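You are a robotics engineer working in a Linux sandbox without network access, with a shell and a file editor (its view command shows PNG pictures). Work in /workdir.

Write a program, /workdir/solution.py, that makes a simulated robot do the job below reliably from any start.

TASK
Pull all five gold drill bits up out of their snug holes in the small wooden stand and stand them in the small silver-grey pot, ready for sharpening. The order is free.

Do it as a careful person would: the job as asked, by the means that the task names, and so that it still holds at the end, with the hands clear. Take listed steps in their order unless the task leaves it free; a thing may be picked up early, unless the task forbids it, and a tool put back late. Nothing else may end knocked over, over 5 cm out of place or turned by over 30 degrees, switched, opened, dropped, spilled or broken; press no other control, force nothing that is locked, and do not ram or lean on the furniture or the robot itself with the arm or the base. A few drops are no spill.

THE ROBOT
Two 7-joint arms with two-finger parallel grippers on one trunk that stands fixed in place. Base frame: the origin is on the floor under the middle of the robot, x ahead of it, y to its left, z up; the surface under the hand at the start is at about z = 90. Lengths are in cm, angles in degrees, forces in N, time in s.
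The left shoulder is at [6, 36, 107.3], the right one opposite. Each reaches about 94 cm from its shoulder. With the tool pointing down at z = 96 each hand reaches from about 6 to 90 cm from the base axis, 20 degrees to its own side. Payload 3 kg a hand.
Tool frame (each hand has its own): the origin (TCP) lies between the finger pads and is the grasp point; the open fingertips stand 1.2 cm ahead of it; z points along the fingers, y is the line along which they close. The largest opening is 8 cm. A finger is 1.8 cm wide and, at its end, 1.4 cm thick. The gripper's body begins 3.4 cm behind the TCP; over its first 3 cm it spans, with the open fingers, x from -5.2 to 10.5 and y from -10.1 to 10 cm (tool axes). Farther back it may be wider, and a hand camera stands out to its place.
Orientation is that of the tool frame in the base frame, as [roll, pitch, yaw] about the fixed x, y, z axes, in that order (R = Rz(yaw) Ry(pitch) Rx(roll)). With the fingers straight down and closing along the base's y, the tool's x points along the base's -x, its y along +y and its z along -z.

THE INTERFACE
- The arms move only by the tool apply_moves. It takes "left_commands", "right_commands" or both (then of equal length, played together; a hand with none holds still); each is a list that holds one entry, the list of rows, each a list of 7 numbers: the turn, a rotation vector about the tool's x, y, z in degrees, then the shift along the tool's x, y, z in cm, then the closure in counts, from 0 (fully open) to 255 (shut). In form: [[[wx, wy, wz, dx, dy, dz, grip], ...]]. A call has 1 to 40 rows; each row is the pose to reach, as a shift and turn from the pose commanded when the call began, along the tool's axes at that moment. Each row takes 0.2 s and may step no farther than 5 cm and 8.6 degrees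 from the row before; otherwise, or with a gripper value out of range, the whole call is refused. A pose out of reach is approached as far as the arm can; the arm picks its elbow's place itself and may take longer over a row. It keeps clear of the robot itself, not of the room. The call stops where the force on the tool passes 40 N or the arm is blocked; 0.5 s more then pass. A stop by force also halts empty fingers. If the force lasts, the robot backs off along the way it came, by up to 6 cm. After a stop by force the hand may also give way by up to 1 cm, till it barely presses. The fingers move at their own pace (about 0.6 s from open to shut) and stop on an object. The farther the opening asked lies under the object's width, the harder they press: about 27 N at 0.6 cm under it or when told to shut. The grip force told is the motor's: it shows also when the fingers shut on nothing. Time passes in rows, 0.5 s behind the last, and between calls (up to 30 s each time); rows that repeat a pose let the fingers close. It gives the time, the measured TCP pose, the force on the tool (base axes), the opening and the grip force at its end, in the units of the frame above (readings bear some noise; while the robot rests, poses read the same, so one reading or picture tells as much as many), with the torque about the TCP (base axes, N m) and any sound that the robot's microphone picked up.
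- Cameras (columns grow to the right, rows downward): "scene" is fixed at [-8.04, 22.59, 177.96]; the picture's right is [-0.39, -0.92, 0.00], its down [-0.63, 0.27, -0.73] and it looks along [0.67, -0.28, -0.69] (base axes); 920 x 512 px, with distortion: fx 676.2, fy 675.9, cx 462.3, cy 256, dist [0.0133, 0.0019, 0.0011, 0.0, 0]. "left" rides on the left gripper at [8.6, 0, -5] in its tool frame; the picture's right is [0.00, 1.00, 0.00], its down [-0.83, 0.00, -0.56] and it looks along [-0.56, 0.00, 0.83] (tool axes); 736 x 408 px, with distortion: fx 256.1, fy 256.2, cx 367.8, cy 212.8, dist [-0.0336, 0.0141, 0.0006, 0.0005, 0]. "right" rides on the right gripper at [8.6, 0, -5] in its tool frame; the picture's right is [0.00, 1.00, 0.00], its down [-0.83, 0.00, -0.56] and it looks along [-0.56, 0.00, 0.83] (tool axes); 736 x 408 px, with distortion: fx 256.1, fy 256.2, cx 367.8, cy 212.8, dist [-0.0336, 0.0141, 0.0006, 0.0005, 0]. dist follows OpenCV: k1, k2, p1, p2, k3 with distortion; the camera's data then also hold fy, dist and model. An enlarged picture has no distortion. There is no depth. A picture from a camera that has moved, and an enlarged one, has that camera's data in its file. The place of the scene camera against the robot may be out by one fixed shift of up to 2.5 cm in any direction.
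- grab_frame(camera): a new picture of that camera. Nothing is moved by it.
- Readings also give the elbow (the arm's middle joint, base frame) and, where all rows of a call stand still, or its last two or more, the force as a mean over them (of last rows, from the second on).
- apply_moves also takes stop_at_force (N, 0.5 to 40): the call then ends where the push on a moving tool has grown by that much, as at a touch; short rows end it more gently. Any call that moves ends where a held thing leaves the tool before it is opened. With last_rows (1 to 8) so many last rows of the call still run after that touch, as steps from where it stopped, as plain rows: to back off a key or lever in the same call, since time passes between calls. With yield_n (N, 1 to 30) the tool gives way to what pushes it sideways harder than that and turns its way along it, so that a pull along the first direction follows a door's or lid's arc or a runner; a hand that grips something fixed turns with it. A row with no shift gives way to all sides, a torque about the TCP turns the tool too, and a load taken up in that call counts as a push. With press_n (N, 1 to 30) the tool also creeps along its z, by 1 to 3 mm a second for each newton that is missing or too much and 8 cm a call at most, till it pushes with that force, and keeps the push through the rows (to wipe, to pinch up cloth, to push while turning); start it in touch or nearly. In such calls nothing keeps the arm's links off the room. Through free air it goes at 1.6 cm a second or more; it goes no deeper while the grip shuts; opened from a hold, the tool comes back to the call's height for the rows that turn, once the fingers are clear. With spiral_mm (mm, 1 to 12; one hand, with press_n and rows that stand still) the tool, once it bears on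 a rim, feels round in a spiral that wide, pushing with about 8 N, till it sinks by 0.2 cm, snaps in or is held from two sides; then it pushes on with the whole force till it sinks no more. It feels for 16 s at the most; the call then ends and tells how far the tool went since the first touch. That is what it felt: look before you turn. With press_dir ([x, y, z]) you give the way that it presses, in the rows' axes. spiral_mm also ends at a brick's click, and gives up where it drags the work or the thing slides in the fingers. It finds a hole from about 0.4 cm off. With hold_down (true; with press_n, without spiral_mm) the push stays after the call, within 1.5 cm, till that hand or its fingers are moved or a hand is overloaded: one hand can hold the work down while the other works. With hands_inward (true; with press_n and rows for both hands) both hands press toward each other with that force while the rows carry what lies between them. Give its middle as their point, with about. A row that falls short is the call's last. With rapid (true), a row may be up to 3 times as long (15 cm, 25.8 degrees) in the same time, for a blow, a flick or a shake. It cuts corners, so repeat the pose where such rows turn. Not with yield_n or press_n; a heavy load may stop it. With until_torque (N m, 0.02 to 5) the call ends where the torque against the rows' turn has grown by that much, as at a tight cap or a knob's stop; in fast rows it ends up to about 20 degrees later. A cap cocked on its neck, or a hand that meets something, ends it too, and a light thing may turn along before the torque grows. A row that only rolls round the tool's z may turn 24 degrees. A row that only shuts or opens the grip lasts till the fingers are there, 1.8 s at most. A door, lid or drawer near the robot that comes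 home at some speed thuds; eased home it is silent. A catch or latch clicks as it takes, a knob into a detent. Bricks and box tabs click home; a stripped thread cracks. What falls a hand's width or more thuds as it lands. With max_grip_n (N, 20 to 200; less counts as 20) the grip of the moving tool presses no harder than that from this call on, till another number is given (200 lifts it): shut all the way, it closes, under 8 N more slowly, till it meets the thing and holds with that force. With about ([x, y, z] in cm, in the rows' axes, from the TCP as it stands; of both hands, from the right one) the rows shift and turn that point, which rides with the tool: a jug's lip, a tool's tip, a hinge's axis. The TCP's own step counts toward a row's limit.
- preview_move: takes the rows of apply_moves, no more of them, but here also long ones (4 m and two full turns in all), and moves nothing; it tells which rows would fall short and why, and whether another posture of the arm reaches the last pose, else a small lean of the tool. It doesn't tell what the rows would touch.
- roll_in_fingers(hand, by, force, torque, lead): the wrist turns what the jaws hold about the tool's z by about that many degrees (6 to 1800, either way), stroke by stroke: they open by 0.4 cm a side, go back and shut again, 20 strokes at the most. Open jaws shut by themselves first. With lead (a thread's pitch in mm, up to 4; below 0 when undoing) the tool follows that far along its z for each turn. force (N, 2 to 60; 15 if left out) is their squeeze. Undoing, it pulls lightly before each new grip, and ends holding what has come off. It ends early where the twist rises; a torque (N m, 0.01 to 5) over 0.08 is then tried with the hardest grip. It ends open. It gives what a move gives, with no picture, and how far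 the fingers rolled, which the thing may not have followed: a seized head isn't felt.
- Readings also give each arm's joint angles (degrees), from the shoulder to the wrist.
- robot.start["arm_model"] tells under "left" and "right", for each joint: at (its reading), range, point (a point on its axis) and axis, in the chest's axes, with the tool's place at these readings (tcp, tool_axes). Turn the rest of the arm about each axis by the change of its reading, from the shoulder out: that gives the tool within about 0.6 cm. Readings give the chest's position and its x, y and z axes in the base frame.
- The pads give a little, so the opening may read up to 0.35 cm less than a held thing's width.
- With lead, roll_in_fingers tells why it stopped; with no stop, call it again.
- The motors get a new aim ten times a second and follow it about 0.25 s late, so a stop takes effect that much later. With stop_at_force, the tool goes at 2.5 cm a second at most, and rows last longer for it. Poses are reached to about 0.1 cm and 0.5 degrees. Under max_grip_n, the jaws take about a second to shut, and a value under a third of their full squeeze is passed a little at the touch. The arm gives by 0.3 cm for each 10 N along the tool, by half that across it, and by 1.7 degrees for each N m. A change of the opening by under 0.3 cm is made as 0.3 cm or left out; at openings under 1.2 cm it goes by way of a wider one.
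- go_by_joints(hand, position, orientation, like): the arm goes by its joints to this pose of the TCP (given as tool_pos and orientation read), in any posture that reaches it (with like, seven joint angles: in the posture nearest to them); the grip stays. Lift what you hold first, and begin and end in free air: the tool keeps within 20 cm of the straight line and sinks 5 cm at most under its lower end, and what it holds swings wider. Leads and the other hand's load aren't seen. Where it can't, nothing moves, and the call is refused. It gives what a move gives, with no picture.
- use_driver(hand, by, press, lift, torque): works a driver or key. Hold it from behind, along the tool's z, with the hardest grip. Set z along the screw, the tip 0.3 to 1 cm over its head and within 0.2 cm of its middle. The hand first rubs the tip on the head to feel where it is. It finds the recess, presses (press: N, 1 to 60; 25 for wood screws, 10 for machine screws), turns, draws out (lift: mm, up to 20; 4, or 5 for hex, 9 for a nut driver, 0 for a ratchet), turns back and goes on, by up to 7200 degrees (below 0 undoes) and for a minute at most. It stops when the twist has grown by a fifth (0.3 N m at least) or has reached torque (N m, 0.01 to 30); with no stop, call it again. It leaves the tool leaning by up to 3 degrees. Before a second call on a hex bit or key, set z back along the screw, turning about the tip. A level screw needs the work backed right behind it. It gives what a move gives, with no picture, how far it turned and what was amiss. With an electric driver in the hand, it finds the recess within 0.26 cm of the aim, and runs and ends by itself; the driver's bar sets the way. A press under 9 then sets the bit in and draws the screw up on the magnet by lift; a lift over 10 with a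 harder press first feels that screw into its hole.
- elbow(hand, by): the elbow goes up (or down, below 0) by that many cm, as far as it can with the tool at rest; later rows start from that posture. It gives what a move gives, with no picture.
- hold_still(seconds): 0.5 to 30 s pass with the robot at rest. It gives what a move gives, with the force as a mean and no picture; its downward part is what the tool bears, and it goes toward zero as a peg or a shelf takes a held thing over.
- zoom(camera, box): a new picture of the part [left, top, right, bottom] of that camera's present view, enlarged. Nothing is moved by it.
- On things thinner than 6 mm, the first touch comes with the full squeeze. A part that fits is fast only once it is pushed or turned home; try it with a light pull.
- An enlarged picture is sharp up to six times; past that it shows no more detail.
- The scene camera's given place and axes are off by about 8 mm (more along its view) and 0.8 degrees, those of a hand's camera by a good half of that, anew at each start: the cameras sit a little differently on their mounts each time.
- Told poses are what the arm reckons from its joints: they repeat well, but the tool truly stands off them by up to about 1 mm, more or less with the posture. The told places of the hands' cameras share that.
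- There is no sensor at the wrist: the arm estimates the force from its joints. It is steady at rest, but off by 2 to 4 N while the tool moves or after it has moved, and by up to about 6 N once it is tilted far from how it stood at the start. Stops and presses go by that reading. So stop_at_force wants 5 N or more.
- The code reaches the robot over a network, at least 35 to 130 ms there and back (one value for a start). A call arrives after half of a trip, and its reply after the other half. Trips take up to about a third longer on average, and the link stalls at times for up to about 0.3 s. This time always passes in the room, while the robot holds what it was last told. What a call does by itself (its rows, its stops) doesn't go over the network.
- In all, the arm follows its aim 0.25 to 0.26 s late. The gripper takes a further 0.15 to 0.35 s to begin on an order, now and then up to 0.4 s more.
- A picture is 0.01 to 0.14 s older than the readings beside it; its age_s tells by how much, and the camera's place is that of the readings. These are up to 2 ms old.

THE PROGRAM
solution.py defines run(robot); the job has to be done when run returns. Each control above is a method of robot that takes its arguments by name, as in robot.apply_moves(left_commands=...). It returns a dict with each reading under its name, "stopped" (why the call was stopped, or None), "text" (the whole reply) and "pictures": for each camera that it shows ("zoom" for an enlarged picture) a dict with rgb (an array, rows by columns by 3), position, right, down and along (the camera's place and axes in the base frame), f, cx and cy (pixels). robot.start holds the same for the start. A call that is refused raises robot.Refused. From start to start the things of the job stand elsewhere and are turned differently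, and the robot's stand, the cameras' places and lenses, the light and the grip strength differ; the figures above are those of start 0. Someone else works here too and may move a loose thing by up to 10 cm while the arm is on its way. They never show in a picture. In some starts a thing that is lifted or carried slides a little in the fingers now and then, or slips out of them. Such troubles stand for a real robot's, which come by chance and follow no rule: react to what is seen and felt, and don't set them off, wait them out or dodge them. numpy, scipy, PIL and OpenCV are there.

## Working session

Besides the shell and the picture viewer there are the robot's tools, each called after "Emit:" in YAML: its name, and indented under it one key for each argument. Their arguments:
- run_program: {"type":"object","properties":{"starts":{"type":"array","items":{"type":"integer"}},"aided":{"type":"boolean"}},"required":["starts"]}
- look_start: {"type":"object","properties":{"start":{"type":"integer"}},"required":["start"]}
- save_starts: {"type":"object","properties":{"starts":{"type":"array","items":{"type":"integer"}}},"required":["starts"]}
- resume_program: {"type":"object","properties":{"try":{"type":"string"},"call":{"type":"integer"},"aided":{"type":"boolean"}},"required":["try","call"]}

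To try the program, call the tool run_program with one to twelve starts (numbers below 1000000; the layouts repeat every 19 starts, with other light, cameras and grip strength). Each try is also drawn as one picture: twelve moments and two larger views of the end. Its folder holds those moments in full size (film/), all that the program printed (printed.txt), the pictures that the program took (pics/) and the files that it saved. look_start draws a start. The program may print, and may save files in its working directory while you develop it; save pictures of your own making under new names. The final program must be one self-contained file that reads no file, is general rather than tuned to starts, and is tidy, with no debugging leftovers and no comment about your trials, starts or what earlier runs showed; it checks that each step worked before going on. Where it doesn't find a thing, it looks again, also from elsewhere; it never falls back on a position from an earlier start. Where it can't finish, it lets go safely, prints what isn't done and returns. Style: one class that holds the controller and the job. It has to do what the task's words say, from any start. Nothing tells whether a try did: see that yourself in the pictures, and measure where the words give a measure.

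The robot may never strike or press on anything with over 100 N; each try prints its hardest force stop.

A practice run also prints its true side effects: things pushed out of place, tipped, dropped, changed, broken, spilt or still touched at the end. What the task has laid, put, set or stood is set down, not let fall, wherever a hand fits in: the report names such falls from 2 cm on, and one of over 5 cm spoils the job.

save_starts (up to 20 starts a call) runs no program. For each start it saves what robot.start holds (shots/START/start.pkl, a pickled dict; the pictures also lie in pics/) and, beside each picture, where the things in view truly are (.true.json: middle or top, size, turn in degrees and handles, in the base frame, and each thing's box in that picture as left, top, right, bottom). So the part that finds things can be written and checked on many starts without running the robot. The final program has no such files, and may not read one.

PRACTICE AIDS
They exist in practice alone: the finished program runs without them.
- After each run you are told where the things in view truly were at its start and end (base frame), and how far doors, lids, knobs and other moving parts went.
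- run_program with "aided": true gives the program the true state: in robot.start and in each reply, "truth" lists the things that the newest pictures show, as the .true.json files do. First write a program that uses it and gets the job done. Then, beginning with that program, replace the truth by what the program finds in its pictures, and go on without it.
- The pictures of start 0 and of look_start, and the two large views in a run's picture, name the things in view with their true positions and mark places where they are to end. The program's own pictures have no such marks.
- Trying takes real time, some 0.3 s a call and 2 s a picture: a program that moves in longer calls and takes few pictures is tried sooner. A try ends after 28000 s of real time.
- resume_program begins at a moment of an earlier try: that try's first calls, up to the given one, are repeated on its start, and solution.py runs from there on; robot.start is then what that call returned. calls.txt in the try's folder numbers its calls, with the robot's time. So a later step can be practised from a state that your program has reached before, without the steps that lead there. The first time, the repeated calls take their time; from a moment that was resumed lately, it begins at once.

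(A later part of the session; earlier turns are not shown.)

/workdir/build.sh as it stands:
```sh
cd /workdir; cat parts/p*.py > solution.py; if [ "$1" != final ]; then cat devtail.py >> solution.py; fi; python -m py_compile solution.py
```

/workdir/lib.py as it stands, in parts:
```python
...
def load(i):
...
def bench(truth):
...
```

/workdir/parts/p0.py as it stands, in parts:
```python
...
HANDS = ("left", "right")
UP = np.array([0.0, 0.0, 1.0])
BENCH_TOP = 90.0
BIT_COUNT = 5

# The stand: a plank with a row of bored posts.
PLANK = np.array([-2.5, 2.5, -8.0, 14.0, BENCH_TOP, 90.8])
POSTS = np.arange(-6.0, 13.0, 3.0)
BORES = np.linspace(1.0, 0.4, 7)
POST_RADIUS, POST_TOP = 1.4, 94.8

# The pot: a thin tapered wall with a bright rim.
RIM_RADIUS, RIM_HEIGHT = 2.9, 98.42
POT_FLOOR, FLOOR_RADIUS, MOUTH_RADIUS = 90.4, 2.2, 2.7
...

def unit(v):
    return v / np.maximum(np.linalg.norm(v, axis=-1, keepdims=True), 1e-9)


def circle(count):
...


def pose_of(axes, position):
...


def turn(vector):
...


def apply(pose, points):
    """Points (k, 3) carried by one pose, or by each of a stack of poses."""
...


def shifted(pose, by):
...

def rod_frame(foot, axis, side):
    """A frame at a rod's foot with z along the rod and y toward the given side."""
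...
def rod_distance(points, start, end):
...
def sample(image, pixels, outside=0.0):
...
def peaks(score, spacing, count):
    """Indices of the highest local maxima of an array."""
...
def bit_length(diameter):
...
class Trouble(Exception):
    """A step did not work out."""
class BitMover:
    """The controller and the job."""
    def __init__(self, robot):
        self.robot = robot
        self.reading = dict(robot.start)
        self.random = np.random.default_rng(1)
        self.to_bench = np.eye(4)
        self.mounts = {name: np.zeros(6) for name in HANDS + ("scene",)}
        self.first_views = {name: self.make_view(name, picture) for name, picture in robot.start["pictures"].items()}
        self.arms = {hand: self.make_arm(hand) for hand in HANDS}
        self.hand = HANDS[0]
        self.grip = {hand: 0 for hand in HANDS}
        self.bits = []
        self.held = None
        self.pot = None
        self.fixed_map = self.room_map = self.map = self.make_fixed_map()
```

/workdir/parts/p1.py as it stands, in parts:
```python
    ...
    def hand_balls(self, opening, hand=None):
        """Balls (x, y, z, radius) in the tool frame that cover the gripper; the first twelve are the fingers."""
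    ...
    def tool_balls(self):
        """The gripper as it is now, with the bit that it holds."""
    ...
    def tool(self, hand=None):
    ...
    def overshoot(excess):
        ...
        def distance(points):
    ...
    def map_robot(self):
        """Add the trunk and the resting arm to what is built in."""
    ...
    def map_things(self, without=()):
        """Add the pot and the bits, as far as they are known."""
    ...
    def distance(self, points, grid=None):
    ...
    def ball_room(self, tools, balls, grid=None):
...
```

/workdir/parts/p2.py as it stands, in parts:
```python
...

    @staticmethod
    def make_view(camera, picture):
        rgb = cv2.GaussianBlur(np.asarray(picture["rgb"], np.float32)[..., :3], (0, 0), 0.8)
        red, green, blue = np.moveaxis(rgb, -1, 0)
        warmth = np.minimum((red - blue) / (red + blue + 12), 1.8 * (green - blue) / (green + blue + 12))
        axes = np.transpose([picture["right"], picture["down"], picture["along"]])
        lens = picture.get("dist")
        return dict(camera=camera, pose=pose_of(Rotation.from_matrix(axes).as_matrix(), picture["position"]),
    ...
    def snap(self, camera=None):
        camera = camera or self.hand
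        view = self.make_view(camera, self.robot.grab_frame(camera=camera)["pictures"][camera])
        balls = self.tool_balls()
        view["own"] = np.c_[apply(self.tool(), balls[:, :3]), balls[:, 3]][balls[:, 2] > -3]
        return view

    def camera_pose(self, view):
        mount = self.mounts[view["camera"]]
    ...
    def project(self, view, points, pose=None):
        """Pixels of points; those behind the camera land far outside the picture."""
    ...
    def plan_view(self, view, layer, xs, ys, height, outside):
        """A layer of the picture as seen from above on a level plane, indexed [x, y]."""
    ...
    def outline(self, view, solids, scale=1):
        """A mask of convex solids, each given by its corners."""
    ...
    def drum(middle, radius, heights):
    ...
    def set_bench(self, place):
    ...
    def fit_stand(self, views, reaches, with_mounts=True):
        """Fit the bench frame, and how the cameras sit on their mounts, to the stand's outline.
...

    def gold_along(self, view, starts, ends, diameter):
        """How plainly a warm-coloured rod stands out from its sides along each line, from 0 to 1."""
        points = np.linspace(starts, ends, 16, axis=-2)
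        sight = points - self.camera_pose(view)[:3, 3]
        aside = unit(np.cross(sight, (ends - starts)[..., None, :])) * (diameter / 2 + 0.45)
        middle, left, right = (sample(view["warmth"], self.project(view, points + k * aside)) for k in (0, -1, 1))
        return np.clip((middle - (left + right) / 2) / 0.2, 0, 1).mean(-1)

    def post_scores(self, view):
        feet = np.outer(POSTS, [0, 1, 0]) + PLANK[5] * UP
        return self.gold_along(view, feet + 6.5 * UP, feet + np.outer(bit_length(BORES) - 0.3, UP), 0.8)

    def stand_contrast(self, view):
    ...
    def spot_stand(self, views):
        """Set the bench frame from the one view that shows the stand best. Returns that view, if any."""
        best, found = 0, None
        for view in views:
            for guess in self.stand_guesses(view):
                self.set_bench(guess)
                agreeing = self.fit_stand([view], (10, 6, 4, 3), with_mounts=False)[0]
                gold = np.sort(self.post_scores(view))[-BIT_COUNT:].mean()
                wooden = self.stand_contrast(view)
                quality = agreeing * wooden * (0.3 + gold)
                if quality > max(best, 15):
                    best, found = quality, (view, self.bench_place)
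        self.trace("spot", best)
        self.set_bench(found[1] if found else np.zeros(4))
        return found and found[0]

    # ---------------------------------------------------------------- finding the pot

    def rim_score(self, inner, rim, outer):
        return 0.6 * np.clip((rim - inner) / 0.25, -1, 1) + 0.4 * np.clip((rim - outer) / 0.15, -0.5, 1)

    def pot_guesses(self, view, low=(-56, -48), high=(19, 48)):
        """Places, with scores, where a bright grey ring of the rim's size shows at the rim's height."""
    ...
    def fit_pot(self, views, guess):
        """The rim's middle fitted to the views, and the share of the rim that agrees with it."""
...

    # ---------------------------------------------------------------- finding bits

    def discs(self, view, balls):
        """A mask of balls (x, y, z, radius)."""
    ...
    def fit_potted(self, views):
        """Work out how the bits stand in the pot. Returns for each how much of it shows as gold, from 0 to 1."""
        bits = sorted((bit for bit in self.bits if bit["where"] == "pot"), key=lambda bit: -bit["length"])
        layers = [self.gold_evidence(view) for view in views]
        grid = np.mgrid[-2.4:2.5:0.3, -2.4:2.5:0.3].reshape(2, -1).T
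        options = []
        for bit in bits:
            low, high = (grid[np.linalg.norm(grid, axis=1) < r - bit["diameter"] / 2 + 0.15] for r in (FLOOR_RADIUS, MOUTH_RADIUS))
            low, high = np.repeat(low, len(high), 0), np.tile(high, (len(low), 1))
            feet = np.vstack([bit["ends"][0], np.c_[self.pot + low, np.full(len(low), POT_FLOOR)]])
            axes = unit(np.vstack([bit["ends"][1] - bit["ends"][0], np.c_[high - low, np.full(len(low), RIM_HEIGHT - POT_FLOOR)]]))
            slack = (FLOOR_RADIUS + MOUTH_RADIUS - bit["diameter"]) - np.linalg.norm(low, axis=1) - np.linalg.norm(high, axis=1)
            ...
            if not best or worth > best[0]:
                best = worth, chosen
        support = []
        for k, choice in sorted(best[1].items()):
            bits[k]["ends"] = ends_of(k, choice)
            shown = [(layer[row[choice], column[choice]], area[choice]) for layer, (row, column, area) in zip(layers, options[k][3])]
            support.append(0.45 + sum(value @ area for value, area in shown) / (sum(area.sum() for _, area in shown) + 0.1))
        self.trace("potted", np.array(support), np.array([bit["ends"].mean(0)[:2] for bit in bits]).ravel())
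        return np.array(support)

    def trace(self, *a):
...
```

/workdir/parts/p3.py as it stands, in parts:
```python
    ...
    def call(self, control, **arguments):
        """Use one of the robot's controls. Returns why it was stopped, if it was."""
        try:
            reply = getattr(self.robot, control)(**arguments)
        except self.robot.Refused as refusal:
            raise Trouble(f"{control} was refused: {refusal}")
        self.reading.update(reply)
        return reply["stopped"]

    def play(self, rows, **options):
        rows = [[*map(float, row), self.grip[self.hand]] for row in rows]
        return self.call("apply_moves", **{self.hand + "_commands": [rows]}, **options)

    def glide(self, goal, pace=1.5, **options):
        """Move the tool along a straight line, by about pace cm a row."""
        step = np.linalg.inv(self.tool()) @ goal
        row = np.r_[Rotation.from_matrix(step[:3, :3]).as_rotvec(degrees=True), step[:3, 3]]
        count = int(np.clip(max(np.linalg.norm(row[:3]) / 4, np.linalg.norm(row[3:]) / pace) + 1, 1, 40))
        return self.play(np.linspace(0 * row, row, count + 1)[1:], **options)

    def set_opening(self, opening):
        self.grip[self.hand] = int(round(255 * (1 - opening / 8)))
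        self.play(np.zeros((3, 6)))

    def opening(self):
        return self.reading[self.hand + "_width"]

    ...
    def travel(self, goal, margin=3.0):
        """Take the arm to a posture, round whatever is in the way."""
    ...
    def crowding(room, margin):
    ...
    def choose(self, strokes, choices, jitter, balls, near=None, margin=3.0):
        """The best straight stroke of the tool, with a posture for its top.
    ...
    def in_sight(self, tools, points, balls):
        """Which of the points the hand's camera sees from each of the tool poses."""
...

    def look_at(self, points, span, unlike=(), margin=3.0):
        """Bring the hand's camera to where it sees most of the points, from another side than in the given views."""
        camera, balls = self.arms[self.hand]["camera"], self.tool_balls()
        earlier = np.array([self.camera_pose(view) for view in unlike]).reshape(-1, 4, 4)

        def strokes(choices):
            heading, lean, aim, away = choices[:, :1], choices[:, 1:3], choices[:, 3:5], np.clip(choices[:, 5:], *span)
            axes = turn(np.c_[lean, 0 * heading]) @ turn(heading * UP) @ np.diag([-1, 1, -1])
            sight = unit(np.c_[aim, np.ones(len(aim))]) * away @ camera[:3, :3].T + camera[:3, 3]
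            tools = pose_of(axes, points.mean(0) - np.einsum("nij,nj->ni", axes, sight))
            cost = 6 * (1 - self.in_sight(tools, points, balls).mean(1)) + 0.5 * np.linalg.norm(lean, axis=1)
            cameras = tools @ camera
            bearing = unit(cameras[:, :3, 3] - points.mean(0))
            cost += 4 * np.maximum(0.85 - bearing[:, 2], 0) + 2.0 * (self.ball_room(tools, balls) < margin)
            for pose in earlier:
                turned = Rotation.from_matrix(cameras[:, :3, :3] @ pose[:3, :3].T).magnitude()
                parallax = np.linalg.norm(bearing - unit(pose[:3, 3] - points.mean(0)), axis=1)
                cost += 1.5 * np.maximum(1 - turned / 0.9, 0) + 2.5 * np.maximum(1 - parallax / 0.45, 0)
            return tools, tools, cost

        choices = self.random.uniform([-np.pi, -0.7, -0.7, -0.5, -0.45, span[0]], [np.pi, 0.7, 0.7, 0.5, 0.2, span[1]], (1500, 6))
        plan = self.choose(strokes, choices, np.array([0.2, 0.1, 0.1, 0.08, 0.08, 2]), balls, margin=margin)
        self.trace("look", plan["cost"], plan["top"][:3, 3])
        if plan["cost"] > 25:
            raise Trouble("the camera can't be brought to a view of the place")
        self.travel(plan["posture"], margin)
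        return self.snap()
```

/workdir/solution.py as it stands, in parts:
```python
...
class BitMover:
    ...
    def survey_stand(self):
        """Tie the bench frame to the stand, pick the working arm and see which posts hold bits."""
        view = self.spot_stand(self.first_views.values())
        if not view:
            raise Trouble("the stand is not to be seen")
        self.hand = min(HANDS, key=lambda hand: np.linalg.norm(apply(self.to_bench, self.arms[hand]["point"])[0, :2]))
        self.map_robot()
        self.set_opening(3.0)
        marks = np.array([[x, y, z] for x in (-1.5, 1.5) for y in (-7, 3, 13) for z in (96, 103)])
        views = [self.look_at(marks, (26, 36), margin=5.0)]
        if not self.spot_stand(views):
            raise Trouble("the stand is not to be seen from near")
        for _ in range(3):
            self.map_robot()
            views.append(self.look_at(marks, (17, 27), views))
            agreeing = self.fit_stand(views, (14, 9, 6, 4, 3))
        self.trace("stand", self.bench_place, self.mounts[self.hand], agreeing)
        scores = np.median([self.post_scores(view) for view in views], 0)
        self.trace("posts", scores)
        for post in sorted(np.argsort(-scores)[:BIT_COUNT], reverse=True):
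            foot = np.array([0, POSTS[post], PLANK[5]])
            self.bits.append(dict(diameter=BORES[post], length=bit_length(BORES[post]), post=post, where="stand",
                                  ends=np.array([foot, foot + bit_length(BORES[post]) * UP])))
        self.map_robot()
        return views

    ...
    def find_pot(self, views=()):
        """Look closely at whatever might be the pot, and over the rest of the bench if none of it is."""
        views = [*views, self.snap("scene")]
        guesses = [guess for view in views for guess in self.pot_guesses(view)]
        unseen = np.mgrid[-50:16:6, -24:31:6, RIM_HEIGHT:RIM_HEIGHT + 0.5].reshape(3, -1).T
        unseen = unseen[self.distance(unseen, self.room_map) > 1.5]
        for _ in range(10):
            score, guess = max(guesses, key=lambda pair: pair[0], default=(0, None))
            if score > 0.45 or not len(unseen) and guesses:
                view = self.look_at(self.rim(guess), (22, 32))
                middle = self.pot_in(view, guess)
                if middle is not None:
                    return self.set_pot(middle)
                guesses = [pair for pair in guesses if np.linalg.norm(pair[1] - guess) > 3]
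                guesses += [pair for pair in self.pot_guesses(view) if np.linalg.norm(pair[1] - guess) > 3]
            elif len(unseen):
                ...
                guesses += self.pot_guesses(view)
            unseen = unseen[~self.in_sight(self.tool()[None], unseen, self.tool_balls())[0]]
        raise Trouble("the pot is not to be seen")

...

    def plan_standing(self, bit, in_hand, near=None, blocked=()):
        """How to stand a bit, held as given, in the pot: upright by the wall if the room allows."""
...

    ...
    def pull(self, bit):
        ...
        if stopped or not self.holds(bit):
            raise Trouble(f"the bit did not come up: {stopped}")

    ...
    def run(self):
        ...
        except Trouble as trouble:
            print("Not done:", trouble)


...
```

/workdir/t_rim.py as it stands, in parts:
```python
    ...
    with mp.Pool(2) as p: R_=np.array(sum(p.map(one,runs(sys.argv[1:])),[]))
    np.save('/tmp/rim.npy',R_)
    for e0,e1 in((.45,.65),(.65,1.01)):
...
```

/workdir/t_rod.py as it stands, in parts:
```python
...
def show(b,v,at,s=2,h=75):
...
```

```bash
cd /workdir && cp -r parts parts_old1 && python - <<'EOF'
import numpy as np
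R=np.load('/tmp/rim.npy'); R=R[(R[:,4]>.45)&(R[:,3]>.45)]
t=R[:,5]+.5*R[:,7]; f=R[:,8]+.5*R[:,10]; print(np.percentile(t,[0,1,3,10,50]).round(2),np.percentile(f,[90,97,99,100]).round(2))
def sub(f,a,b):
    s=open(f).read(); assert s.count(a)==1,(f,a,s.count(a)); open(f,'w').write(s.replace(a,b))
p='parts/p2.py'
sub(p,'''    def gold_along(self, view, starts, ends, diameter):
        """How plainly a warm-coloured rod stands out from its sides along each line, from 0 to 1."""
        points = np.linspace(starts, ends, 16, axis=-2)
        sight = points - self.camera_pose(view)[:3, 3]
        aside = unit(np.cross(sight, (ends - starts)[..., None, :])) * (diameter / 2 + 0.45)
        middle, left, right = (sample(view["warmth"], self.project(view, points + k * aside)) for k in (0, -1, 1))
        return np.clip((middle - (left + right) / 2) / 0.2, 0, 1).mean(-1)

    def post_scores(self, view):
        feet = np.outer(POSTS, [0, 1, 0]) + PLANK[5] * UP
        return self.gold_along(view, feet + 6.5 * UP, feet + np.outer(bit_length(BORES) - 0.3, UP), 0.8)
''','''    def contrast_along(self, view, layer, starts, ends, diameter):
        """By how much a rod along each line stands out from its sides in a layer of the picture, point by point."""
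        points = np.linspace(starts, ends, 16, axis=-2)
        aside = unit(np.cross(points - self.camera_pose(view)[:3, 3], (ends - starts)[..., None, :]))
        within, beside = (sum(sample(view[layer], self.project(view, points + k * aside)) for k in (-offset, offset))
                          for offset in (0.2 * diameter, diameter / 2 + 0.45))
        return (within - beside) / 2

    def post_scores(self, view):
        """How plainly gold shows over each post, from 0 to 1."""
        feet = np.outer(POSTS, [0, 1, 0]) + PLANK[5] * UP
        contrast = self.contrast_along(view, "warmth", feet + 6.5 * UP, feet + np.outer(bit_length(BORES) - 0.3, UP), 0.7)
        return np.clip(contrast / 0.2, 0, 1).mean(-1)
''')
sub(p,'''        """Set the bench frame from the one view that shows the stand best. Returns that view, if any."""
        best, found = 0, None
''','''        """Set the bench frame from the one view that shows the stand best. Returns whether any does."""
        best, place, found = 15, self.bench_place, False
''')
sub(p,'''                if quality > max(best, 15):
                    best, found = quality, (view, self.bench_place)
        self.trace("spot", best)
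        self.set_bench(found[1] if found else np.zeros(4))
        return found and found[0]
''','''                if quality > best:
                    best, place, found = quality, self.bench_place, True
        self.trace("spot", best)
        self.set_bench(place)
        return found
''')
sub(p,'''        view["own"] = np.c_[apply(self.tool(), balls[:, :3]), balls[:, 3]][balls[:, 2] > -3]
        return view
''','''        view["own"] = np.c_[apply(self.tool(), balls[:, :3]), balls[:, 3]][balls[:, 2] > -3]
        view["sees"] = lambda points, tool=self.tool(): self.in_sight(tool[None], points, balls)[0]
        return view
''')
sub(p,'''    def rim_score(self, inner, rim, outer):
''','''    @staticmethod
    def rim(middle, count=12):
        return np.r_[middle, RIM_HEIGHT + 0.1] + RIM_RADIUS * circle(count)

    @staticmethod
    def rim_score(inner, rim, outer):
''')
sub(p,'''    # ---------------------------------------------------------------- finding bits
''','''    def shows_rim(self, view, middle):
        """Whether a rim at that place would be seen from above and mostly unhidden."""
        rim = self.rim(middle, 36)
        return unit(self.camera_pose(view)[:3, 3] - rim.mean(0))[2] > 0.5 and view["sees"](rim).mean() > 0.5

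    def rim_match(self, view, guess):
        """The rim's middle fitted near a guess, and how well the part that is in sight looks like the rim."""
        middle, share = self.fit_pot([view], guess)
        seen = view["sees"](self.rim(middle, 36))
        if seen.mean() < 0.35:
            return middle, 0
        inner, rim, outer = (self.project(view, np.r_[middle, RIM_HEIGHT] + circle(36)[seen] * (RIM_RADIUS + k))
                             for k in (-0.45, 0, 0.45))
        score = self.rim_score(*(sample(view["light"], pixels) for pixels in (inner, rim, outer)))
        return middle, (score * (sample(view["warmth"], rim) < 0.22)).mean() + 0.5 * min(1, share / seen.mean())

    def pot_in(self, view, near):
        """The pot's place, if this view of the working hand shows its rim near the given place."""
        middle, match = self.rim_match(view, near)
        other, other_match = self.rim_match(view, self.pot_guesses(view, near - 5, near + 5)[0][1])
        self.trace("pot_in", near, middle, match, other, other_match)
        if other_match > max(0.75, match):
            return other
        return middle if match > 0.52 and np.linalg.norm(middle - near) < 0.8 else None

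    # ---------------------------------------------------------------- finding bits

    def streak_guesses(self, view, bit):
        """Scores and ends of gold streaks, as long as the bit's fluted part, that seem to lie on the bench."""
        cell, half = 0.25, (1 - SHANK) * bit["length"] / 2
        xs, ys = np.arange(-55, 21, cell), np.arange(-55, 55, cell)
        solids = [self.drum((0, y), POST_RADIUS + 0.3, (BENCH_TOP, POST_TOP + 0.2)) for y in POSTS]
        solids += [np.array([[x, y + k, z] for x in (-2.8, 2.8) for k in (-2.3, 2.3) for z in (BENCH_TOP, 91)]) for y in POSTS]
        known = (self.outline(view, solids) > 0) | self.discs(view, view["own"])
        for other in self.bits:
            if other["where"] in ("stand", "pot"):
                known |= self.discs(view, np.c_[np.linspace(*other["ends"], 20), np.ones(20)])
        warmth = self.plan_view(view, np.where(known, np.nan, view["warmth"].clip(0, 0.6)), xs, ys, BENCH_TOP + 0.4, np.nan)
        valid = np.isfinite(warmth).astype(np.float32)
        x, y = np.mgrid[-5:5.01:cell, -5:5.01:cell]
        ways = circle(36)[:18]
        scores = []
        for way in ways:
            along, across = x * way[0] + y * way[1], y * way[0] - x * way[1]
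            bands = [np.float32((abs(along) < half) & (abs(across - k) < 0.25)) for k in (0, -1.1, 1.1)]
            sums = [[cv2.filter2D(layer, -1, band / band.sum()) for layer in (np.nan_to_num(warmth), valid)] for band in bands]
            middle, left, right = (total / np.maximum(share, 0.05) for total, share in sums)
            scores.append((middle - np.maximum(left, right)) * sums[0][1] * np.clip(sums[1][1] + sums[2][1] - 0.2, 0, 1))
        score, turned = np.max(scores, 0), np.argmax(scores, 0)
        return [(score[i, j], [xs[i], ys[j], BENCH_TOP + 0.4] + np.outer([-half, half], ways[turned[i, j]]))
                for i, j in peaks(score, 21, 3) if score[i, j] > 0.1]

    def fit_loose(self, views, bit, streak):
        """Foot and tip of a loose bit that the first view shows as that streak, and how much of its gold shows."""
        length, diameter = bit["length"], bit["diameter"]

        def ends_of(flutes):
            axes = unit(flutes[:, 1] - flutes[:, 0])
            return flutes.mean(1)[:, None] + np.array([[-1 - SHANK], [1 - SHANK]]) / 2 * length * axes[:, None]

        def shown(view, layer, ends, first, last, scale):
            starts, stops = (ends[:, 0] + share * (ends[:, 1] - ends[:, 0]) for share in (first, last))
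            return np.tanh(self.contrast_along(view, layer, starts, stops, diameter) / scale).clip(-0.2, 1).mean(-1)

        def worth(ends):
            total = sum(shown(view, "warmth", ends, SHANK, 1, 0.35) + 0.4 * shown(view, "light", ends, 0, SHANK, -0.5)
                        - 0.1 * shown(view, "warmth", ends, 1, 1.1, 0.35)
                        - 0.1 * shown(view, "warmth", ends, SHANK - 0.1, SHANK, 0.35) for view in views)
            floating = self.distance(ends, self.room_map) - diameter / 2
            return total / len(views) - 0.1 * abs(floating).min(1) - 0.3 * np.maximum(-floating - 0.2, 0).sum(1)

        rays = self.camera_pose(views[0])[:3, 3] - streak
        heights = np.mgrid[0:11:0.4, 0:11:0.4].reshape(2, -1, 1).swapaxes(0, 1)
        flutes = streak + heights * rays / rays[:, 2:]
        flutes = np.vstack([flutes, flutes[:, ::-1]])
        for spread in np.geomspace(0.7, 0.05, 10):
            best = np.repeat(flutes[np.argsort(-worth(ends_of(flutes)))[:40]], 20, 0)
            noise = 0.6 * self.random.normal(size=best.shape)
            noise += 2 * self.random.normal(size=(len(best), 1, 1)) * unit(best[:, 1:] - best[:, :1])
            flutes = best + spread * noise * (np.arange(len(best)) % 20 > 0)[:, None, None]
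            flutes[1::20] = flutes[1::20, ::-1].copy()
        ends = ends_of(flutes)[[worth(ends_of(flutes)).argmax()]]
        gold = np.sort([shown(view, "warmth", ends, SHANK, 1, 0.2)[0] for view in views])
        self.trace("loose", ends.ravel(), gold, [shown(view, "light", ends, 0, SHANK, -0.5)[0] for view in views], worth(ends))
        return ends[0], gold[-2]
''')
sub(p,'''        """Work out how the bits stand in the pot. Returns for each how much of it shows as gold, from 0 to 1."""
        bits = sorted((bit for bit in self.bits if bit["where"] == "pot"), key=lambda bit: -bit["length"])
''','''        """Work out how the bits stand in the pot. Returns those that do not show there."""
        bits = sorted(self.bits_in("pot"), key=lambda bit: -bit["length"])
''')
sub(p,'''        return np.array(support)
''','''        return [bit for bit, share in zip(bits, support) if share < 0.55]
''')
p='parts/p0.py'
sub(p,'''BIT_COUNT = 5
''','''BIT_COUNT = 5
SHANK = 0.38  # the share of a bit's length, from its foot, that is dark
''')
sub(p,'''        self.to_bench = np.eye(4)
''','''        self.bench_place, self.to_bench = np.zeros(4), np.eye(4)
''')
p='parts/p3.py'
sub(p,'''        self.reading.update(reply)
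        return reply["stopped"]
''','''        self.reading.update(reply)
        if self.held:
            self.check_hold(self.held)
        return reply["stopped"]

    def holds(self, bit):
        return -0.38 < self.opening() - bit["diameter"] < 0.25

    def check_hold(self, bit):
        """Notice a bit that has left the fingers, or has slid to their ends, where the pads sink in deeper."""
        foot, tip = bit["in_hand"]
        if not self.holds(bit):
            self.held = None
            bit.update(where="lost", last_seen=apply(self.tool(), bit["in_hand"]).mean(0))
            raise Trouble("a bit slipped out of the fingers")
        if self.opening() < bit["gripped_at"] - 0.07:
            axis = unit(foot - tip)
            bit.update(in_hand=bit["in_hand"] + max(0.6 - tip @ axis, 0) * axis, gripped_at=0)
            self.trace("slid", self.opening())
''')
sub(p,'''    def look_at(self, points, span, unlike=(), margin=3.0):
        """Bring the hand's camera to where it sees most of the points, from another side than in the given views."""
''','''    def look_at(self, points, span, unlike=(), side=None, margin=3.0):
        """Bring the hand's camera to where it sees most of the points, from within a span of distances.

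        It looks from above, or from the given side, and otherwise than in the given views.
        """
''')
sub(p,'''            cost += 4 * np.maximum(0.85 - bearing[:, 2], 0) + 2.0 * (self.ball_room(tools, balls) < margin)
''','''            cost += 4 * (np.maximum(0.85 - bearing[:, 2], 0) if side is None else np.linalg.norm(bearing - side, axis=1))
            cost += 2.0 * (self.ball_room(tools, balls) < margin)
            if self.held:
                foot, tip = self.held["in_hand"]
                cost += 1.5 * np.arccos(np.clip(axes[:, 2] @ unit(tip - foot), -1, 1))
''')
sub(p,'''        choices = self.random.uniform([-np.pi, -0.7, -0.7, -0.5, -0.45, span[0]], [np.pi, 0.7, 0.7, 0.5, 0.2, span[1]], (1500, 6))
''','''        choices = self.random.uniform([-np.pi, -0.8, -0.8, -0.5, -0.45, span[0]],
                                      [np.pi, 0.8, 0.8, 0.5, 0.25, span[1]], (1500, 6))
''')
sub(p,'''    def set_opening(self, opening):
        self.grip[self.hand] = int(round(255 * (1 - opening / 8)))
''','''    def set_opening(self, opening):
        self.held = None
        self.grip[self.hand] = int(round(255 * (1 - opening / 8)))
''')
EOF
cat > parts/p4.py <<'EOF'
    # ---------------------------------------------------------------- surveying

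    def bits_in(self, *places):
        return [bit for bit in self.bits if bit["where"] in places]

    def leaning(self):
        return [bit for bit in self.bits_in("pot") if unit(bit["ends"][1] - bit["ends"][0])[2] < 0.99]

    @staticmethod
    def seat_of(post):
        """Foot and tip of a bit that stands in that post."""
        return np.array([0, POSTS[post], PLANK[5]]) + np.outer([0, bit_length(BORES[post])], UP)

    def sight_stand(self):
        """Find the stand roughly, turning the hands on the spot if the first pictures don't show it."""
        if self.spot_stand(self.first_views.values()):
            return
        for roll in (-1.2, 1.2, -2.4, 2.4):
            for self.hand in HANDS:
                home = self.tool()
                self.glide(home @ pose_of(turn(roll * UP), -4 * UP), stop_at_force=8)
                views = [self.snap(), self.snap("scene")]
                self.glide(home)
                if self.spot_stand(views):
                    return
        raise Trouble("the stand is not to be seen")

    def measure_stand(self, views=()):
        """Fit the bench frame and the camera's mount to close views of the stand from several sides."""
        views = list(views)
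        for _ in range(6):
            self.map_robot()
            views.append(self.look_at(STAND_MARKS, (17, 27), views))
            agreeing = self.fit_stand(views, (14, 9, 6, 4, 3))
            self.trace("stand", self.bench_place, self.mounts[self.hand], agreeing)
            if sum(count >= 30 for count in agreeing) >= 4:
                self.map_robot()
                return views
        raise Trouble("the stand could not be measured")

    def filled_posts(self):
        """The posts over which gold shows, seen twice from across the row."""
        views = [self.look_at(STAND_MARKS, (20, 30), side=np.array([-0.6, y, 0.78])) for y in (-0.2, 0.2)]
        scores = np.mean([self.post_scores(view) for view in views], 0)
        self.trace("posts", scores)
        return [post for post in range(len(POSTS)) if scores[post] > 0.5]

    def survey(self):
        """Tie the bench frame to the stand, pick the working arm, and find the bits and the pot."""
        self.sight_stand()
        self.hand = min(HANDS, key=lambda hand: np.linalg.norm(apply(self.to_bench, self.arms[hand]["point"])[0, :2]))
        self.map_robot()
        self.set_opening(3.0)
        views = []
        while not (views and self.spot_stand(views[-1:])):
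            if len(views) == 3:
                raise Trouble("the stand is not to be seen from near")
            views.append(self.look_at(STAND_MARKS, (26, 36), views, margin=5.0))
        views = self.measure_stand(views[-1:])
        scores = np.max([self.post_scores(view) for view in views], 0) + np.mean([self.post_scores(view) for view in views], 0)
        self.trace("posts", scores)
        self.bits = [dict(diameter=BORES[post], length=bit_length(BORES[post]), post=post, where="stand",
                          ends=self.seat_of(post), tries=0) for post in sorted(np.argsort(-scores)[:BIT_COUNT])[::-1]]
        self.map_things()
        self.find_pot(views)

    def search(self, views, guesses_in, confirm, origin):
        """Look closely at the best guesses, and while there are none over more of the bench, from the origin outward.

        guesses_in gives (score, points) pairs for a view; confirm looks at such points and tells if the thing is there.
        """
        guesses = [guess for view in views for guess in guesses_in(view)]
        unseen = np.mgrid[-50:17:4, -40:41:4, origin[2]:origin[2] + 0.5].reshape(3, -1).T
        unseen = unseen[self.distance(unseen, self.room_map) > 0.9]
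        tried = []
        for _ in range(16):
            guesses = [(score, points) for score, points in guesses
                       if all(np.linalg.norm(points.mean(0) - place) > 3 for place in tried)]
            try:
                if guesses:
                    points = max(guesses, key=lambda guess: guess[0])[1]
                    tried.append(points.mean(0))
                    if confirm(points):
                        return True
                elif len(unseen):
                    away = np.linalg.norm(unseen - unseen[np.linalg.norm(unseen - origin, axis=1).argmin()], axis=1)
                    patch, unseen = unseen[away < 15], unseen[away > 5]
                    view = self.look_at(patch, (22, 36))
                    guesses = guesses_in(view)
                    near = np.linalg.norm(unseen - self.camera_pose(view)[:3, 3], axis=1) < 48
                    unseen = unseen[~(near & view["sees"](unseen))]
            except Trouble as trouble:
                self.recover(trouble)
        return False

    def set_pot(self, middle):
        for bit in self.bits_in("pot"):
            bit["ends"] = bit["ends"] + np.r_[middle - self.pot, 0]
        self.pot = middle
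        self.map_things()

    def find_pot(self, views):
        def guesses_in(view):
            return [(score, self.rim(middle)) for score, middle in self.pot_guesses(view) if score > 0.38]

        def confirm(rim):
            view = self.look_at(rim, (22, 32))
            middle = self.pot_in(view, rim.mean(0)[:2])
            if middle is None:
                return False
            other = self.look_at(self.rim(middle), (18, 26), [view])
            middle = self.fit_pot([view, other], middle)[0]
            matches = [self.rim_match(one, middle)[1] for one in (view, other)]
            self.trace("confirm", middle, matches)
            if sum(matches) > 1.3:
                self.set_pot(middle)
            return sum(matches) > 1.3

        origin = np.r_[(-20, 0) if self.pot is None else self.pot, RIM_HEIGHT]
        if not self.search([*views, self.snap("scene")], guesses_in, confirm, origin):
            raise Trouble("the pot is not to be seen")

    def pot_stayed(self, view):
        """Check the pot's place against a view; if it is not there, find it anew."""
        middle = self.pot_in(view, self.pot)
        if middle is not None and np.linalg.norm(middle - self.pot) < 0.8:
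            return True
        self.find_pot([view])
        return False

    def inspect_pot(self):
        """See from several sides where the pot is and how the bits stand in it. Returns the bits that do not show."""
        views, missing = [], self.bits_in("pot")
        for _ in range(4):
            if not missing:
                break
            marks = self.rim(self.pot) + np.outer(np.arange(12) % 2, 3 * UP)
            views.append(self.look_at(marks, (15, 23), views))
            if not self.pot_stayed(views[-1]):
                views = []
            elif len(views) > 1:
                self.set_pot(self.fit_pot(views, self.pot)[0])
                missing = self.fit_potted(views)
                self.map_things()
        return missing

    def find_bit(self, bit):
        """See where a bit has got to: back into its hole, onto the bench, or into the pot."""
        def confirm(streak):
            views = [self.look_at(streak, (17, 25))]
            guesses = [guess for _, guess in self.streak_guesses(views[0], bit) if cdist(guess, streak).min() < 9]
            if not guesses:
                return False
            for _ in range(2):
                views.append(self.look_at(guesses[0], (15, 23), views))
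            ends, gold = self.fit_loose(views, bit, guesses[0])
            if gold > 0.6:
                bit.update(where="bench", ends=ends)
            return gold > 0.6

        place = bit["last_seen"]
        bit["ends"] = None
        self.map_things()
        if np.linalg.norm((place - self.seat_of(bit["post"])[0])[:2]) < 2 and bit["post"] in self.filled_posts():
            bit.update(where="stand", ends=self.seat_of(bit["post"]))
        elif not (np.linalg.norm(place[:2] - self.pot) < 7 and self.is_in_pot(bit)):
            if not self.search([], lambda view: self.streak_guesses(view, bit), confirm, np.r_[place[:2], BENCH_TOP + 1]):
                bit["tries"] += 3
                raise Trouble("a dropped bit is not to be seen")
        self.map_things()

    def is_in_pot(self, bit):
        bit.update(where="pot", ends=np.r_[self.pot, POT_FLOOR] + np.outer([0, bit["length"]], UP))
        if self.inspect_pot():
            bit.update(where="lost", ends=None)
        return bit["where"] == "pot"

    # ---------------------------------------------------------------- planning for a bit

    @staticmethod
    def tools_for(in_hand, feet, axes, rolls):
        """Tool poses that put a bit, with foot and tip at in_hand in the tool frame, on those feet and along those axes."""
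        sides = np.stack([np.cos(rolls), np.sin(rolls), 0 * rolls], 1)
        return rod_frame(feet, axes, sides) @ np.linalg.inv(rod_frame(in_hand[0], unit(in_hand[1] - in_hand[0]), [0, 1, 0]))

    @staticmethod
    def holds_for(bit):
        """Ways to hold the bit near its tip, plainest first: (cost, foot and tip in the tool frame)."""
        def hold(slant, depth):
            return np.outer([depth - bit["length"], depth], [np.sin(slant), 0, -np.cos(slant)])

        if bit["where"] == "stand":
            return [(0.8 * abs(slant) + 1.0 * bool(slant), hold(slant, min(0.9, bit["length"] - 9.7)))
                    for slant in np.radians([0, 25, -25, 45, -45, 65, 85])]
        tilt = np.arccos(unit(bit["ends"][1] - bit["ends"][0])[2])
        return [(cost, hold(sign * (tilt - less), depth) + [0, 0, (1.2 - bit["diameter"] / 2 - 1.1 * less) * np.sin(tilt)])
                for cost, less, depth in ((0, 0, 1.3), (1, 0, 2.6), (3, 0.25, 1.5), (3, -0.25, 1.5), (3, 0, 4.2)) for sign in (1, -1)]

    def plan_grasp(self, bit, in_hand, near=None):
        """The hand's way straight down to the bit; a bit on the bench is planned for with the last stretch left out."""
        foot, tip = bit["ends"] + LAST_STRETCH * UP * (bit["where"] == "bench")

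        def strokes(choices):
            ends = self.tools_for(in_hand, foot, unit(tip - foot), choices[:, 0])
            return shifted(ends, 7.5 * UP), ends, 0.3 * abs(ends[:, 1, 1]) + 50 * (ends[:, 2, 2] > 0.1)

        self.map_things(without=[bit])
        plan = self.choose(strokes, self.random.uniform(-np.pi, np.pi, (300, 1)), np.array([0.2]),
                           self.hand_balls(bit["diameter"] + 1.3), near)
        self.map_things()
        return plan

    def plan_standing(self, bit, in_hand, near=None, blocked=()):
        """How to stand a bit, held as given, in the pot: upright by the wall and right down, if the room allows.

        The free parameters are the foot's place, the lean, the hand's roll and how far short of the floor it stops.
        """
        radius, length, others = bit["diameter"] / 2, bit["length"], self.bits_in("pot")
        entry = max([RIM_HEIGHT] + [other["ends"][:, 2].max() for other in others]) + 2.5
        balls = self.hand_balls(bit["diameter"] + 0.7)

        def within(offsets, limit):
            return offsets * np.minimum(1, limit / np.linalg.norm(offsets, axis=1, keepdims=True).clip(1e-6))

        def strokes(choices):
            foot = within(choices[:, :2], FLOOR_RADIUS - radius - 0.25)
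            lean = choices[:, 2:4] * (np.linalg.norm(choices[:, 2:4], axis=1, keepdims=True) > 0.7)
            mouth = within(foot + lean, MOUTH_RADIUS - radius - 0.35)
            axes = unit(np.c_[mouth - foot, np.full(len(foot), RIM_HEIGHT - POT_FLOOR)])
            feet, short = np.c_[self.pot + foot, np.full(len(foot), POT_FLOOR)], np.clip(choices[:, 5], 0, MOST_SHORT - 0.4)
            seated = self.tools_for(in_hand, feet, axes, choices[:, 4])
            tops, ends = shifted(seated, axes * (entry - POT_FLOOR) / axes[:, 2:]), shifted(seated, axes * short[:, None])
            line = feet[:, None] + (short[:, None] + np.linspace(0, length + 2, 40))[..., None] * axes[:, None]
            cost = 1.2 * lean.any(1) + 0.1 * np.linalg.norm(lean, axis=1) + 0.4 * (short > 0) + 0.8 * short + 4 * (short > 1.6)
            cost += 0.6 * (FLOOR_RADIUS - radius - 0.25 - np.linalg.norm(foot, axis=1))
            offsets = apply(ends, balls[:, :3]) - np.r_[self.pot, RIM_HEIGHT]
            gap = self.overshoot(np.stack([np.linalg.norm(offsets[..., :2], axis=-1) - RIM_RADIUS, offsets[..., 2]], -1))
            cost += 15 * np.maximum(0.3 - (gap - balls[:, 3]).min(1), 0)
            for other in others:
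                gap = rod_distance(line, *other["ends"]).min(1) - radius - other["diameter"] / 2
                cost += 6 * np.maximum(0.45 - gap, 0)
                top = apply(np.linalg.inv(ends), np.linspace(other["ends"].mean(0), other["ends"][1], 12))
                gap = self.overshoot(abs(top + 1.2 * UP) - [0.95, radius + 1.9, 2.4]).min(1) - other["diameter"] / 2
                cost += 2 * np.clip(0.45 - gap, 0, 1)
                apart = np.arctan2(*foot.T) - np.arctan2(*(other["ends"][0, :2] - self.pot))
                cost += 0.5 * (1 - np.cos(BIT_COUNT * apart)) / len(others) * (len(others) < BIT_COUNT - 1)
            reach = feet[:, None] + np.linspace(8, length + entry - POT_FLOOR, 14)[:, None] * axes[:, None]
            cost += self.crowding(self.distance(reach, self.room_map).min(1) - radius, 1.5)
            for place in blocked:
                cost += 2 * np.maximum(1.2 - np.linalg.norm(line - place, axis=-1).min(1), 0)
            return tops, ends, cost

        choices = self.random.uniform([-2, -2, -4, -4, -np.pi, -4], [2, 2, 4, 4, np.pi, 4], (2400, 6))
        choices[::2, 2:4] = 0
        choices[:1600, 5] = -0.5
        return self.choose(strokes, choices, np.array([0.3, 0.3, 0.4, 0.4, 0.15, 0.4]), balls, near)

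    def plan_transfer(self, bit):
        """A way to hold the bit that suits both its place and the pot, with the stroke that takes it."""
        best = None
        for cost, in_hand in self.holds_for(bit):
            if best and best[0] < 3.0 + cost:
                break
            grasp = self.plan_grasp(bit, in_hand)
            if best and best[0] < 1.0 + cost + grasp["cost"]:
                continue
            standing = self.plan_standing(bit, in_hand, grasp["posture"])
            if standing["cost"] < HOPELESS:
                grasp = self.plan_grasp(bit, in_hand, standing["posture"])
            self.trace("plan", in_hand[0], grasp["cost"], standing["cost"], standing["choice"])
            cost += grasp["cost"] + standing["cost"]
            if not best or cost < best[0]:
                best = cost, in_hand, grasp
        if best[0] > HOPELESS + 5:
            raise Trouble("the hand finds no room to take a bit to the pot")
        return best[1:]

    # ---------------------------------------------------------------- the steps of the job

    def take(self, bit):
        """Grip the bit near its tip and lift it straight up."""
        in_hand, plan = self.plan_transfer(bit)
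        lying = bit["where"] == "bench"
        end = shifted(plan["end"], -(LAST_STRETCH + 0.2) * UP * lying)
        self.set_opening(bit["diameter"] + 1.3)
        self.travel(plan["posture"])
        self.glide(plan["end"], stop_at_force=10)
        if lying:
            self.glide(end, 0.2, stop_at_force=6)
        arrived = np.linalg.norm((self.tool() - end)[:3, 3]) < 0.8
        if arrived:
            self.set_opening(0)
        self.trace("grip", arrived, self.opening(), self.reading[self.hand + "_force"], self.tool()[:3, 3])
        if not (arrived and self.holds(bit)):
            self.set_opening(bit["diameter"] + 1.3)
            self.glide(plan["top"])
            if not lying:
                self.measure_stand()
            bit.update(where="lost", last_seen=bit["ends"].mean(0))
            raise Trouble("the fingers did not get the bit")
        if lying:
            in_hand = apply(np.linalg.inv(self.tool()), bit["ends"]) * [1, 0, 1]
        bit.update(where="hand", in_hand=in_hand, ends=None, gripped_at=self.opening())
        self.held = bit
        self.map_things()
        if self.glide(plan["top"], 0.8):
            self.let_go(plan["top"])
            raise Trouble("the bit did not come up")

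    def height_in_pot(self, bit):
        return apply(self.tool(), bit["in_hand"])[0, 2] - POT_FLOOR

    def lower(self, bit, top, end, wary):
        """Lower the bit into the pot till it touches; if wary, stage by stage, backing off when the pot gives way."""
        up = unit((top - end)[:3, 3])
        safe = top
        for height in (3.8, 2.5, 1.2, 0) if wary else (0,):
            goal = shifted(end, height * up)
            touched = self.glide(goal, 0.5, stop_at_force=7)
            view = self.snap()
            if wary and self.shows_rim(view, self.pot):
                middle = self.pot_in(view, self.pot)
                if middle is None or np.linalg.norm(middle - self.pot) > 0.9:
                    self.trace("pushed", self.height_in_pot(bit))
                    self.glide(safe, 0.7)
                    return
            self.trace("down", bool(touched), self.height_in_pot(bit), self.reading[self.hand + "_force"])
            if touched:
                return
            safe = goal

    def let_go(self, top):
        """Open the fingers a little and draw them off along the bit."""
        bit, ends = self.held, apply(self.tool(), self.held["in_hand"])
        bit.update(where="lost", last_seen=ends.mean(0))
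        if np.linalg.norm(ends[0, :2] - self.pot) < MOUTH_RADIUS and ends[0, 2] < RIM_HEIGHT:
            bit.update(where="pot", ends=ends - (ends[0, 2] - POT_FLOOR) * UP)
        self.set_opening(bit["diameter"] + 0.7)
        self.glide(top, 0.8)
        self.map_things()

    def stand_in_pot(self, bit):
        """Carry the held bit over the pot, lower it in and let go, trying other spots while it catches on something."""
        blocked = []
        for _ in range(8):
            plan = self.plan_standing(bit, bit["in_hand"], blocked=blocked)
            self.trace("standing", plan["cost"], plan["choice"])
            if plan["cost"] > HOPELESS:
                break
            camera = dict(camera=self.hand, pose=np.linalg.inv(self.to_bench) @ plan["top"] @ self.arms[self.hand]["camera"],
                          sees=lambda points: self.in_sight(plan["top"][None], points, self.tool_balls())[0])
            if self.shows_rim(camera, self.pot):
                self.travel(plan["posture"])
                view = self.snap()
            else:
                view = self.look_at(self.rim(self.pot), (16, 28))
            before = self.pot
            if not self.pot_stayed(view) and np.linalg.norm(self.pot - before) > 0.5:
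                self.inspect_pot()
                continue
            self.travel(plan["posture"])
            self.glide(plan["top"])
            self.lower(bit, plan["top"], plan["end"], wary=bool(blocked or self.leaning()))
            planned = apply(plan["end"], bit["in_hand"])[0, 2] - POT_FLOOR
            if self.height_in_pot(bit) < min(max(planned + 0.6, 1.7 + len(blocked)), MOST_SHORT):
                return self.let_go(plan["top"])
            blocked.append(apply(self.tool(), bit["in_hand"])[0])
            self.glide(plan["top"], 0.7)
            self.inspect_pot()
        self.put_back(bit)
        raise Trouble("a bit could not be stood in the pot")

    def put_back(self, bit):
        """Return the held bit to its hole, feeling for the bore."""
        plan = self.plan_grasp(dict(bit, ends=self.seat_of(bit["post"]) + 4.2 * UP), bit["in_hand"])
        if plan["cost"] > HOPELESS:
            raise Trouble("the hand finds no room to put a bit back")
        self.travel(plan["posture"])
        self.glide(plan["end"], stop_at_force=7)
        self.play(np.zeros((3, 6)), press_n=6, spiral_mm=5, press_dir=(-self.tool()[2, :3]).tolist())
        self.trace("back", self.tool()[:3, 3] - plan["end"][:3, 3])
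        if self.tool()[2, 3] < plan["end"][2, 3] - 0.4:
            self.glide(shifted(self.tool(), (PLANK[5] - POT_FLOOR - self.height_in_pot(bit)) * UP), 0.5, stop_at_force=7)
        self.let_go(shifted(self.tool(), 7 * UP))

    def recover(self, trouble):
        """Get the hand clear after a step that went wrong."""
        print("Trouble:", trouble)
        if not self.held:
            self.grip[self.hand] = self.grip[self.hand] if self.opening() > 1.2 else 160
        balls, here = self.tool_balls(), self.tool()
        goals = shifted(here, 3 * unit(np.vstack([UP, -here[:3, 2], circle(8) + UP])))
        self.glide(goals[self.ball_room(goals, balls).argmax()], 0.8)

    def advance(self, bit):
        """Take a bit from wherever it is into the pot, and check that it shows there."""
        if bit["where"] == "lost":
            self.find_bit(bit)
        if bit["where"] in ("stand", "bench"):
            self.take(bit)
        if bit["where"] == "hand":
            self.stand_in_pot(bit)
            if self.inspect_pot():
                bit.update(where="lost", last_seen=np.r_[self.pot, RIM_HEIGHT])

    def run(self):
        try:
            self.survey()
            while to_do := [bit for bit in self.bits_in("hand") + self.bits_in("lost", "bench") + self.bits_in("stand")
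                            if bit["tries"] < 7]:
                to_do[0]["tries"] += 1
                try:
                    self.advance(to_do[0])
                except Trouble as trouble:
                    self.recover(trouble)
        except Trouble as trouble:
            print("Not done:", trouble)
        print([bit["where"] for bit in self.bits])


def run(robot):
    BitMover(robot).run()
EOF
python - <<'EOF'
def sub(f,a,b):
    s=open(f).read(); assert s.count(a)==1,(f,a,s.count(a)); open(f,'w').write(s.replace(a,b))
p='/workdir/parts/p0.py'
sub(p,'''POST_RADIUS, POST_TOP = 1.4, 94.8
''','''POST_RADIUS, POST_TOP = 1.4, 94.8
STAND_MARKS = np.array([[x, y, z] for x in (-1.5, 1.5) for y in (-7, 3, 13) for z in (96, 103)])
''')
sub(p,'''

def unit(v):''','''
HOPELESS = 25.0     # a plan that costs more is not carried out
LAST_STRETCH = 1.0  # the part of the way down to a lying bit that is made by feel
MOST_SHORT = 4.4    # a bit is never let go with its foot higher over the pot's floor


def unit(v):''')
EOF
sh build.sh; cat t_plan.py
```

```text
[0.44 0.5  0.62 0.71 1.05] [0.36 0.44 0.5  0.55]
from t_stand import *
def setup(i):
    b,s=mk(i); core.BitMover.make_fixed_map=lambda self,m=b.fixed_map:m
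    T=bench(s['truth']); b.to_bench=np.linalg.inv(T)
    b.pot=[tf(np.linalg.inv(bench(load(j)['truth'])),t['centre'])[:2] for j in (i%19,i%19+19) for t in load(j)['truth'] if 'pot' in t['name']][0]
    b.hand=min(core.HANDS,key=lambda h:np.linalg.norm(core.apply(b.to_bench,b.arms[h]['point'])[0,:2]))
    for post in (4,3,2,1,0):
        f=np.array([0,core.POSTS[post],90.8]); d=core.BORES[post]; b.bits.append(dict(diameter=d,length=core.bit_length(d),post=post,where='stand',ends=np.array([f,f+core.bit_length(d)*core.UP])))
    b.map_robot(); return b
if __name__=='__main__':
    for i in map(int,sys.argv[1:]):
        b=setup(i); b.verbose=1; t=time.time(); print(i,b.pot,b.room(b.joints(),b.tool_balls()))
        try: h,p=b.plan_transfer(b.bits[0]); t1=time.time(); r=b.find_route(p['posture'],3); print('route',r and len(r),'%.1f %.1f'%(t1-t,time.time()-t1))
        except core.Trouble as e: print(e)
```

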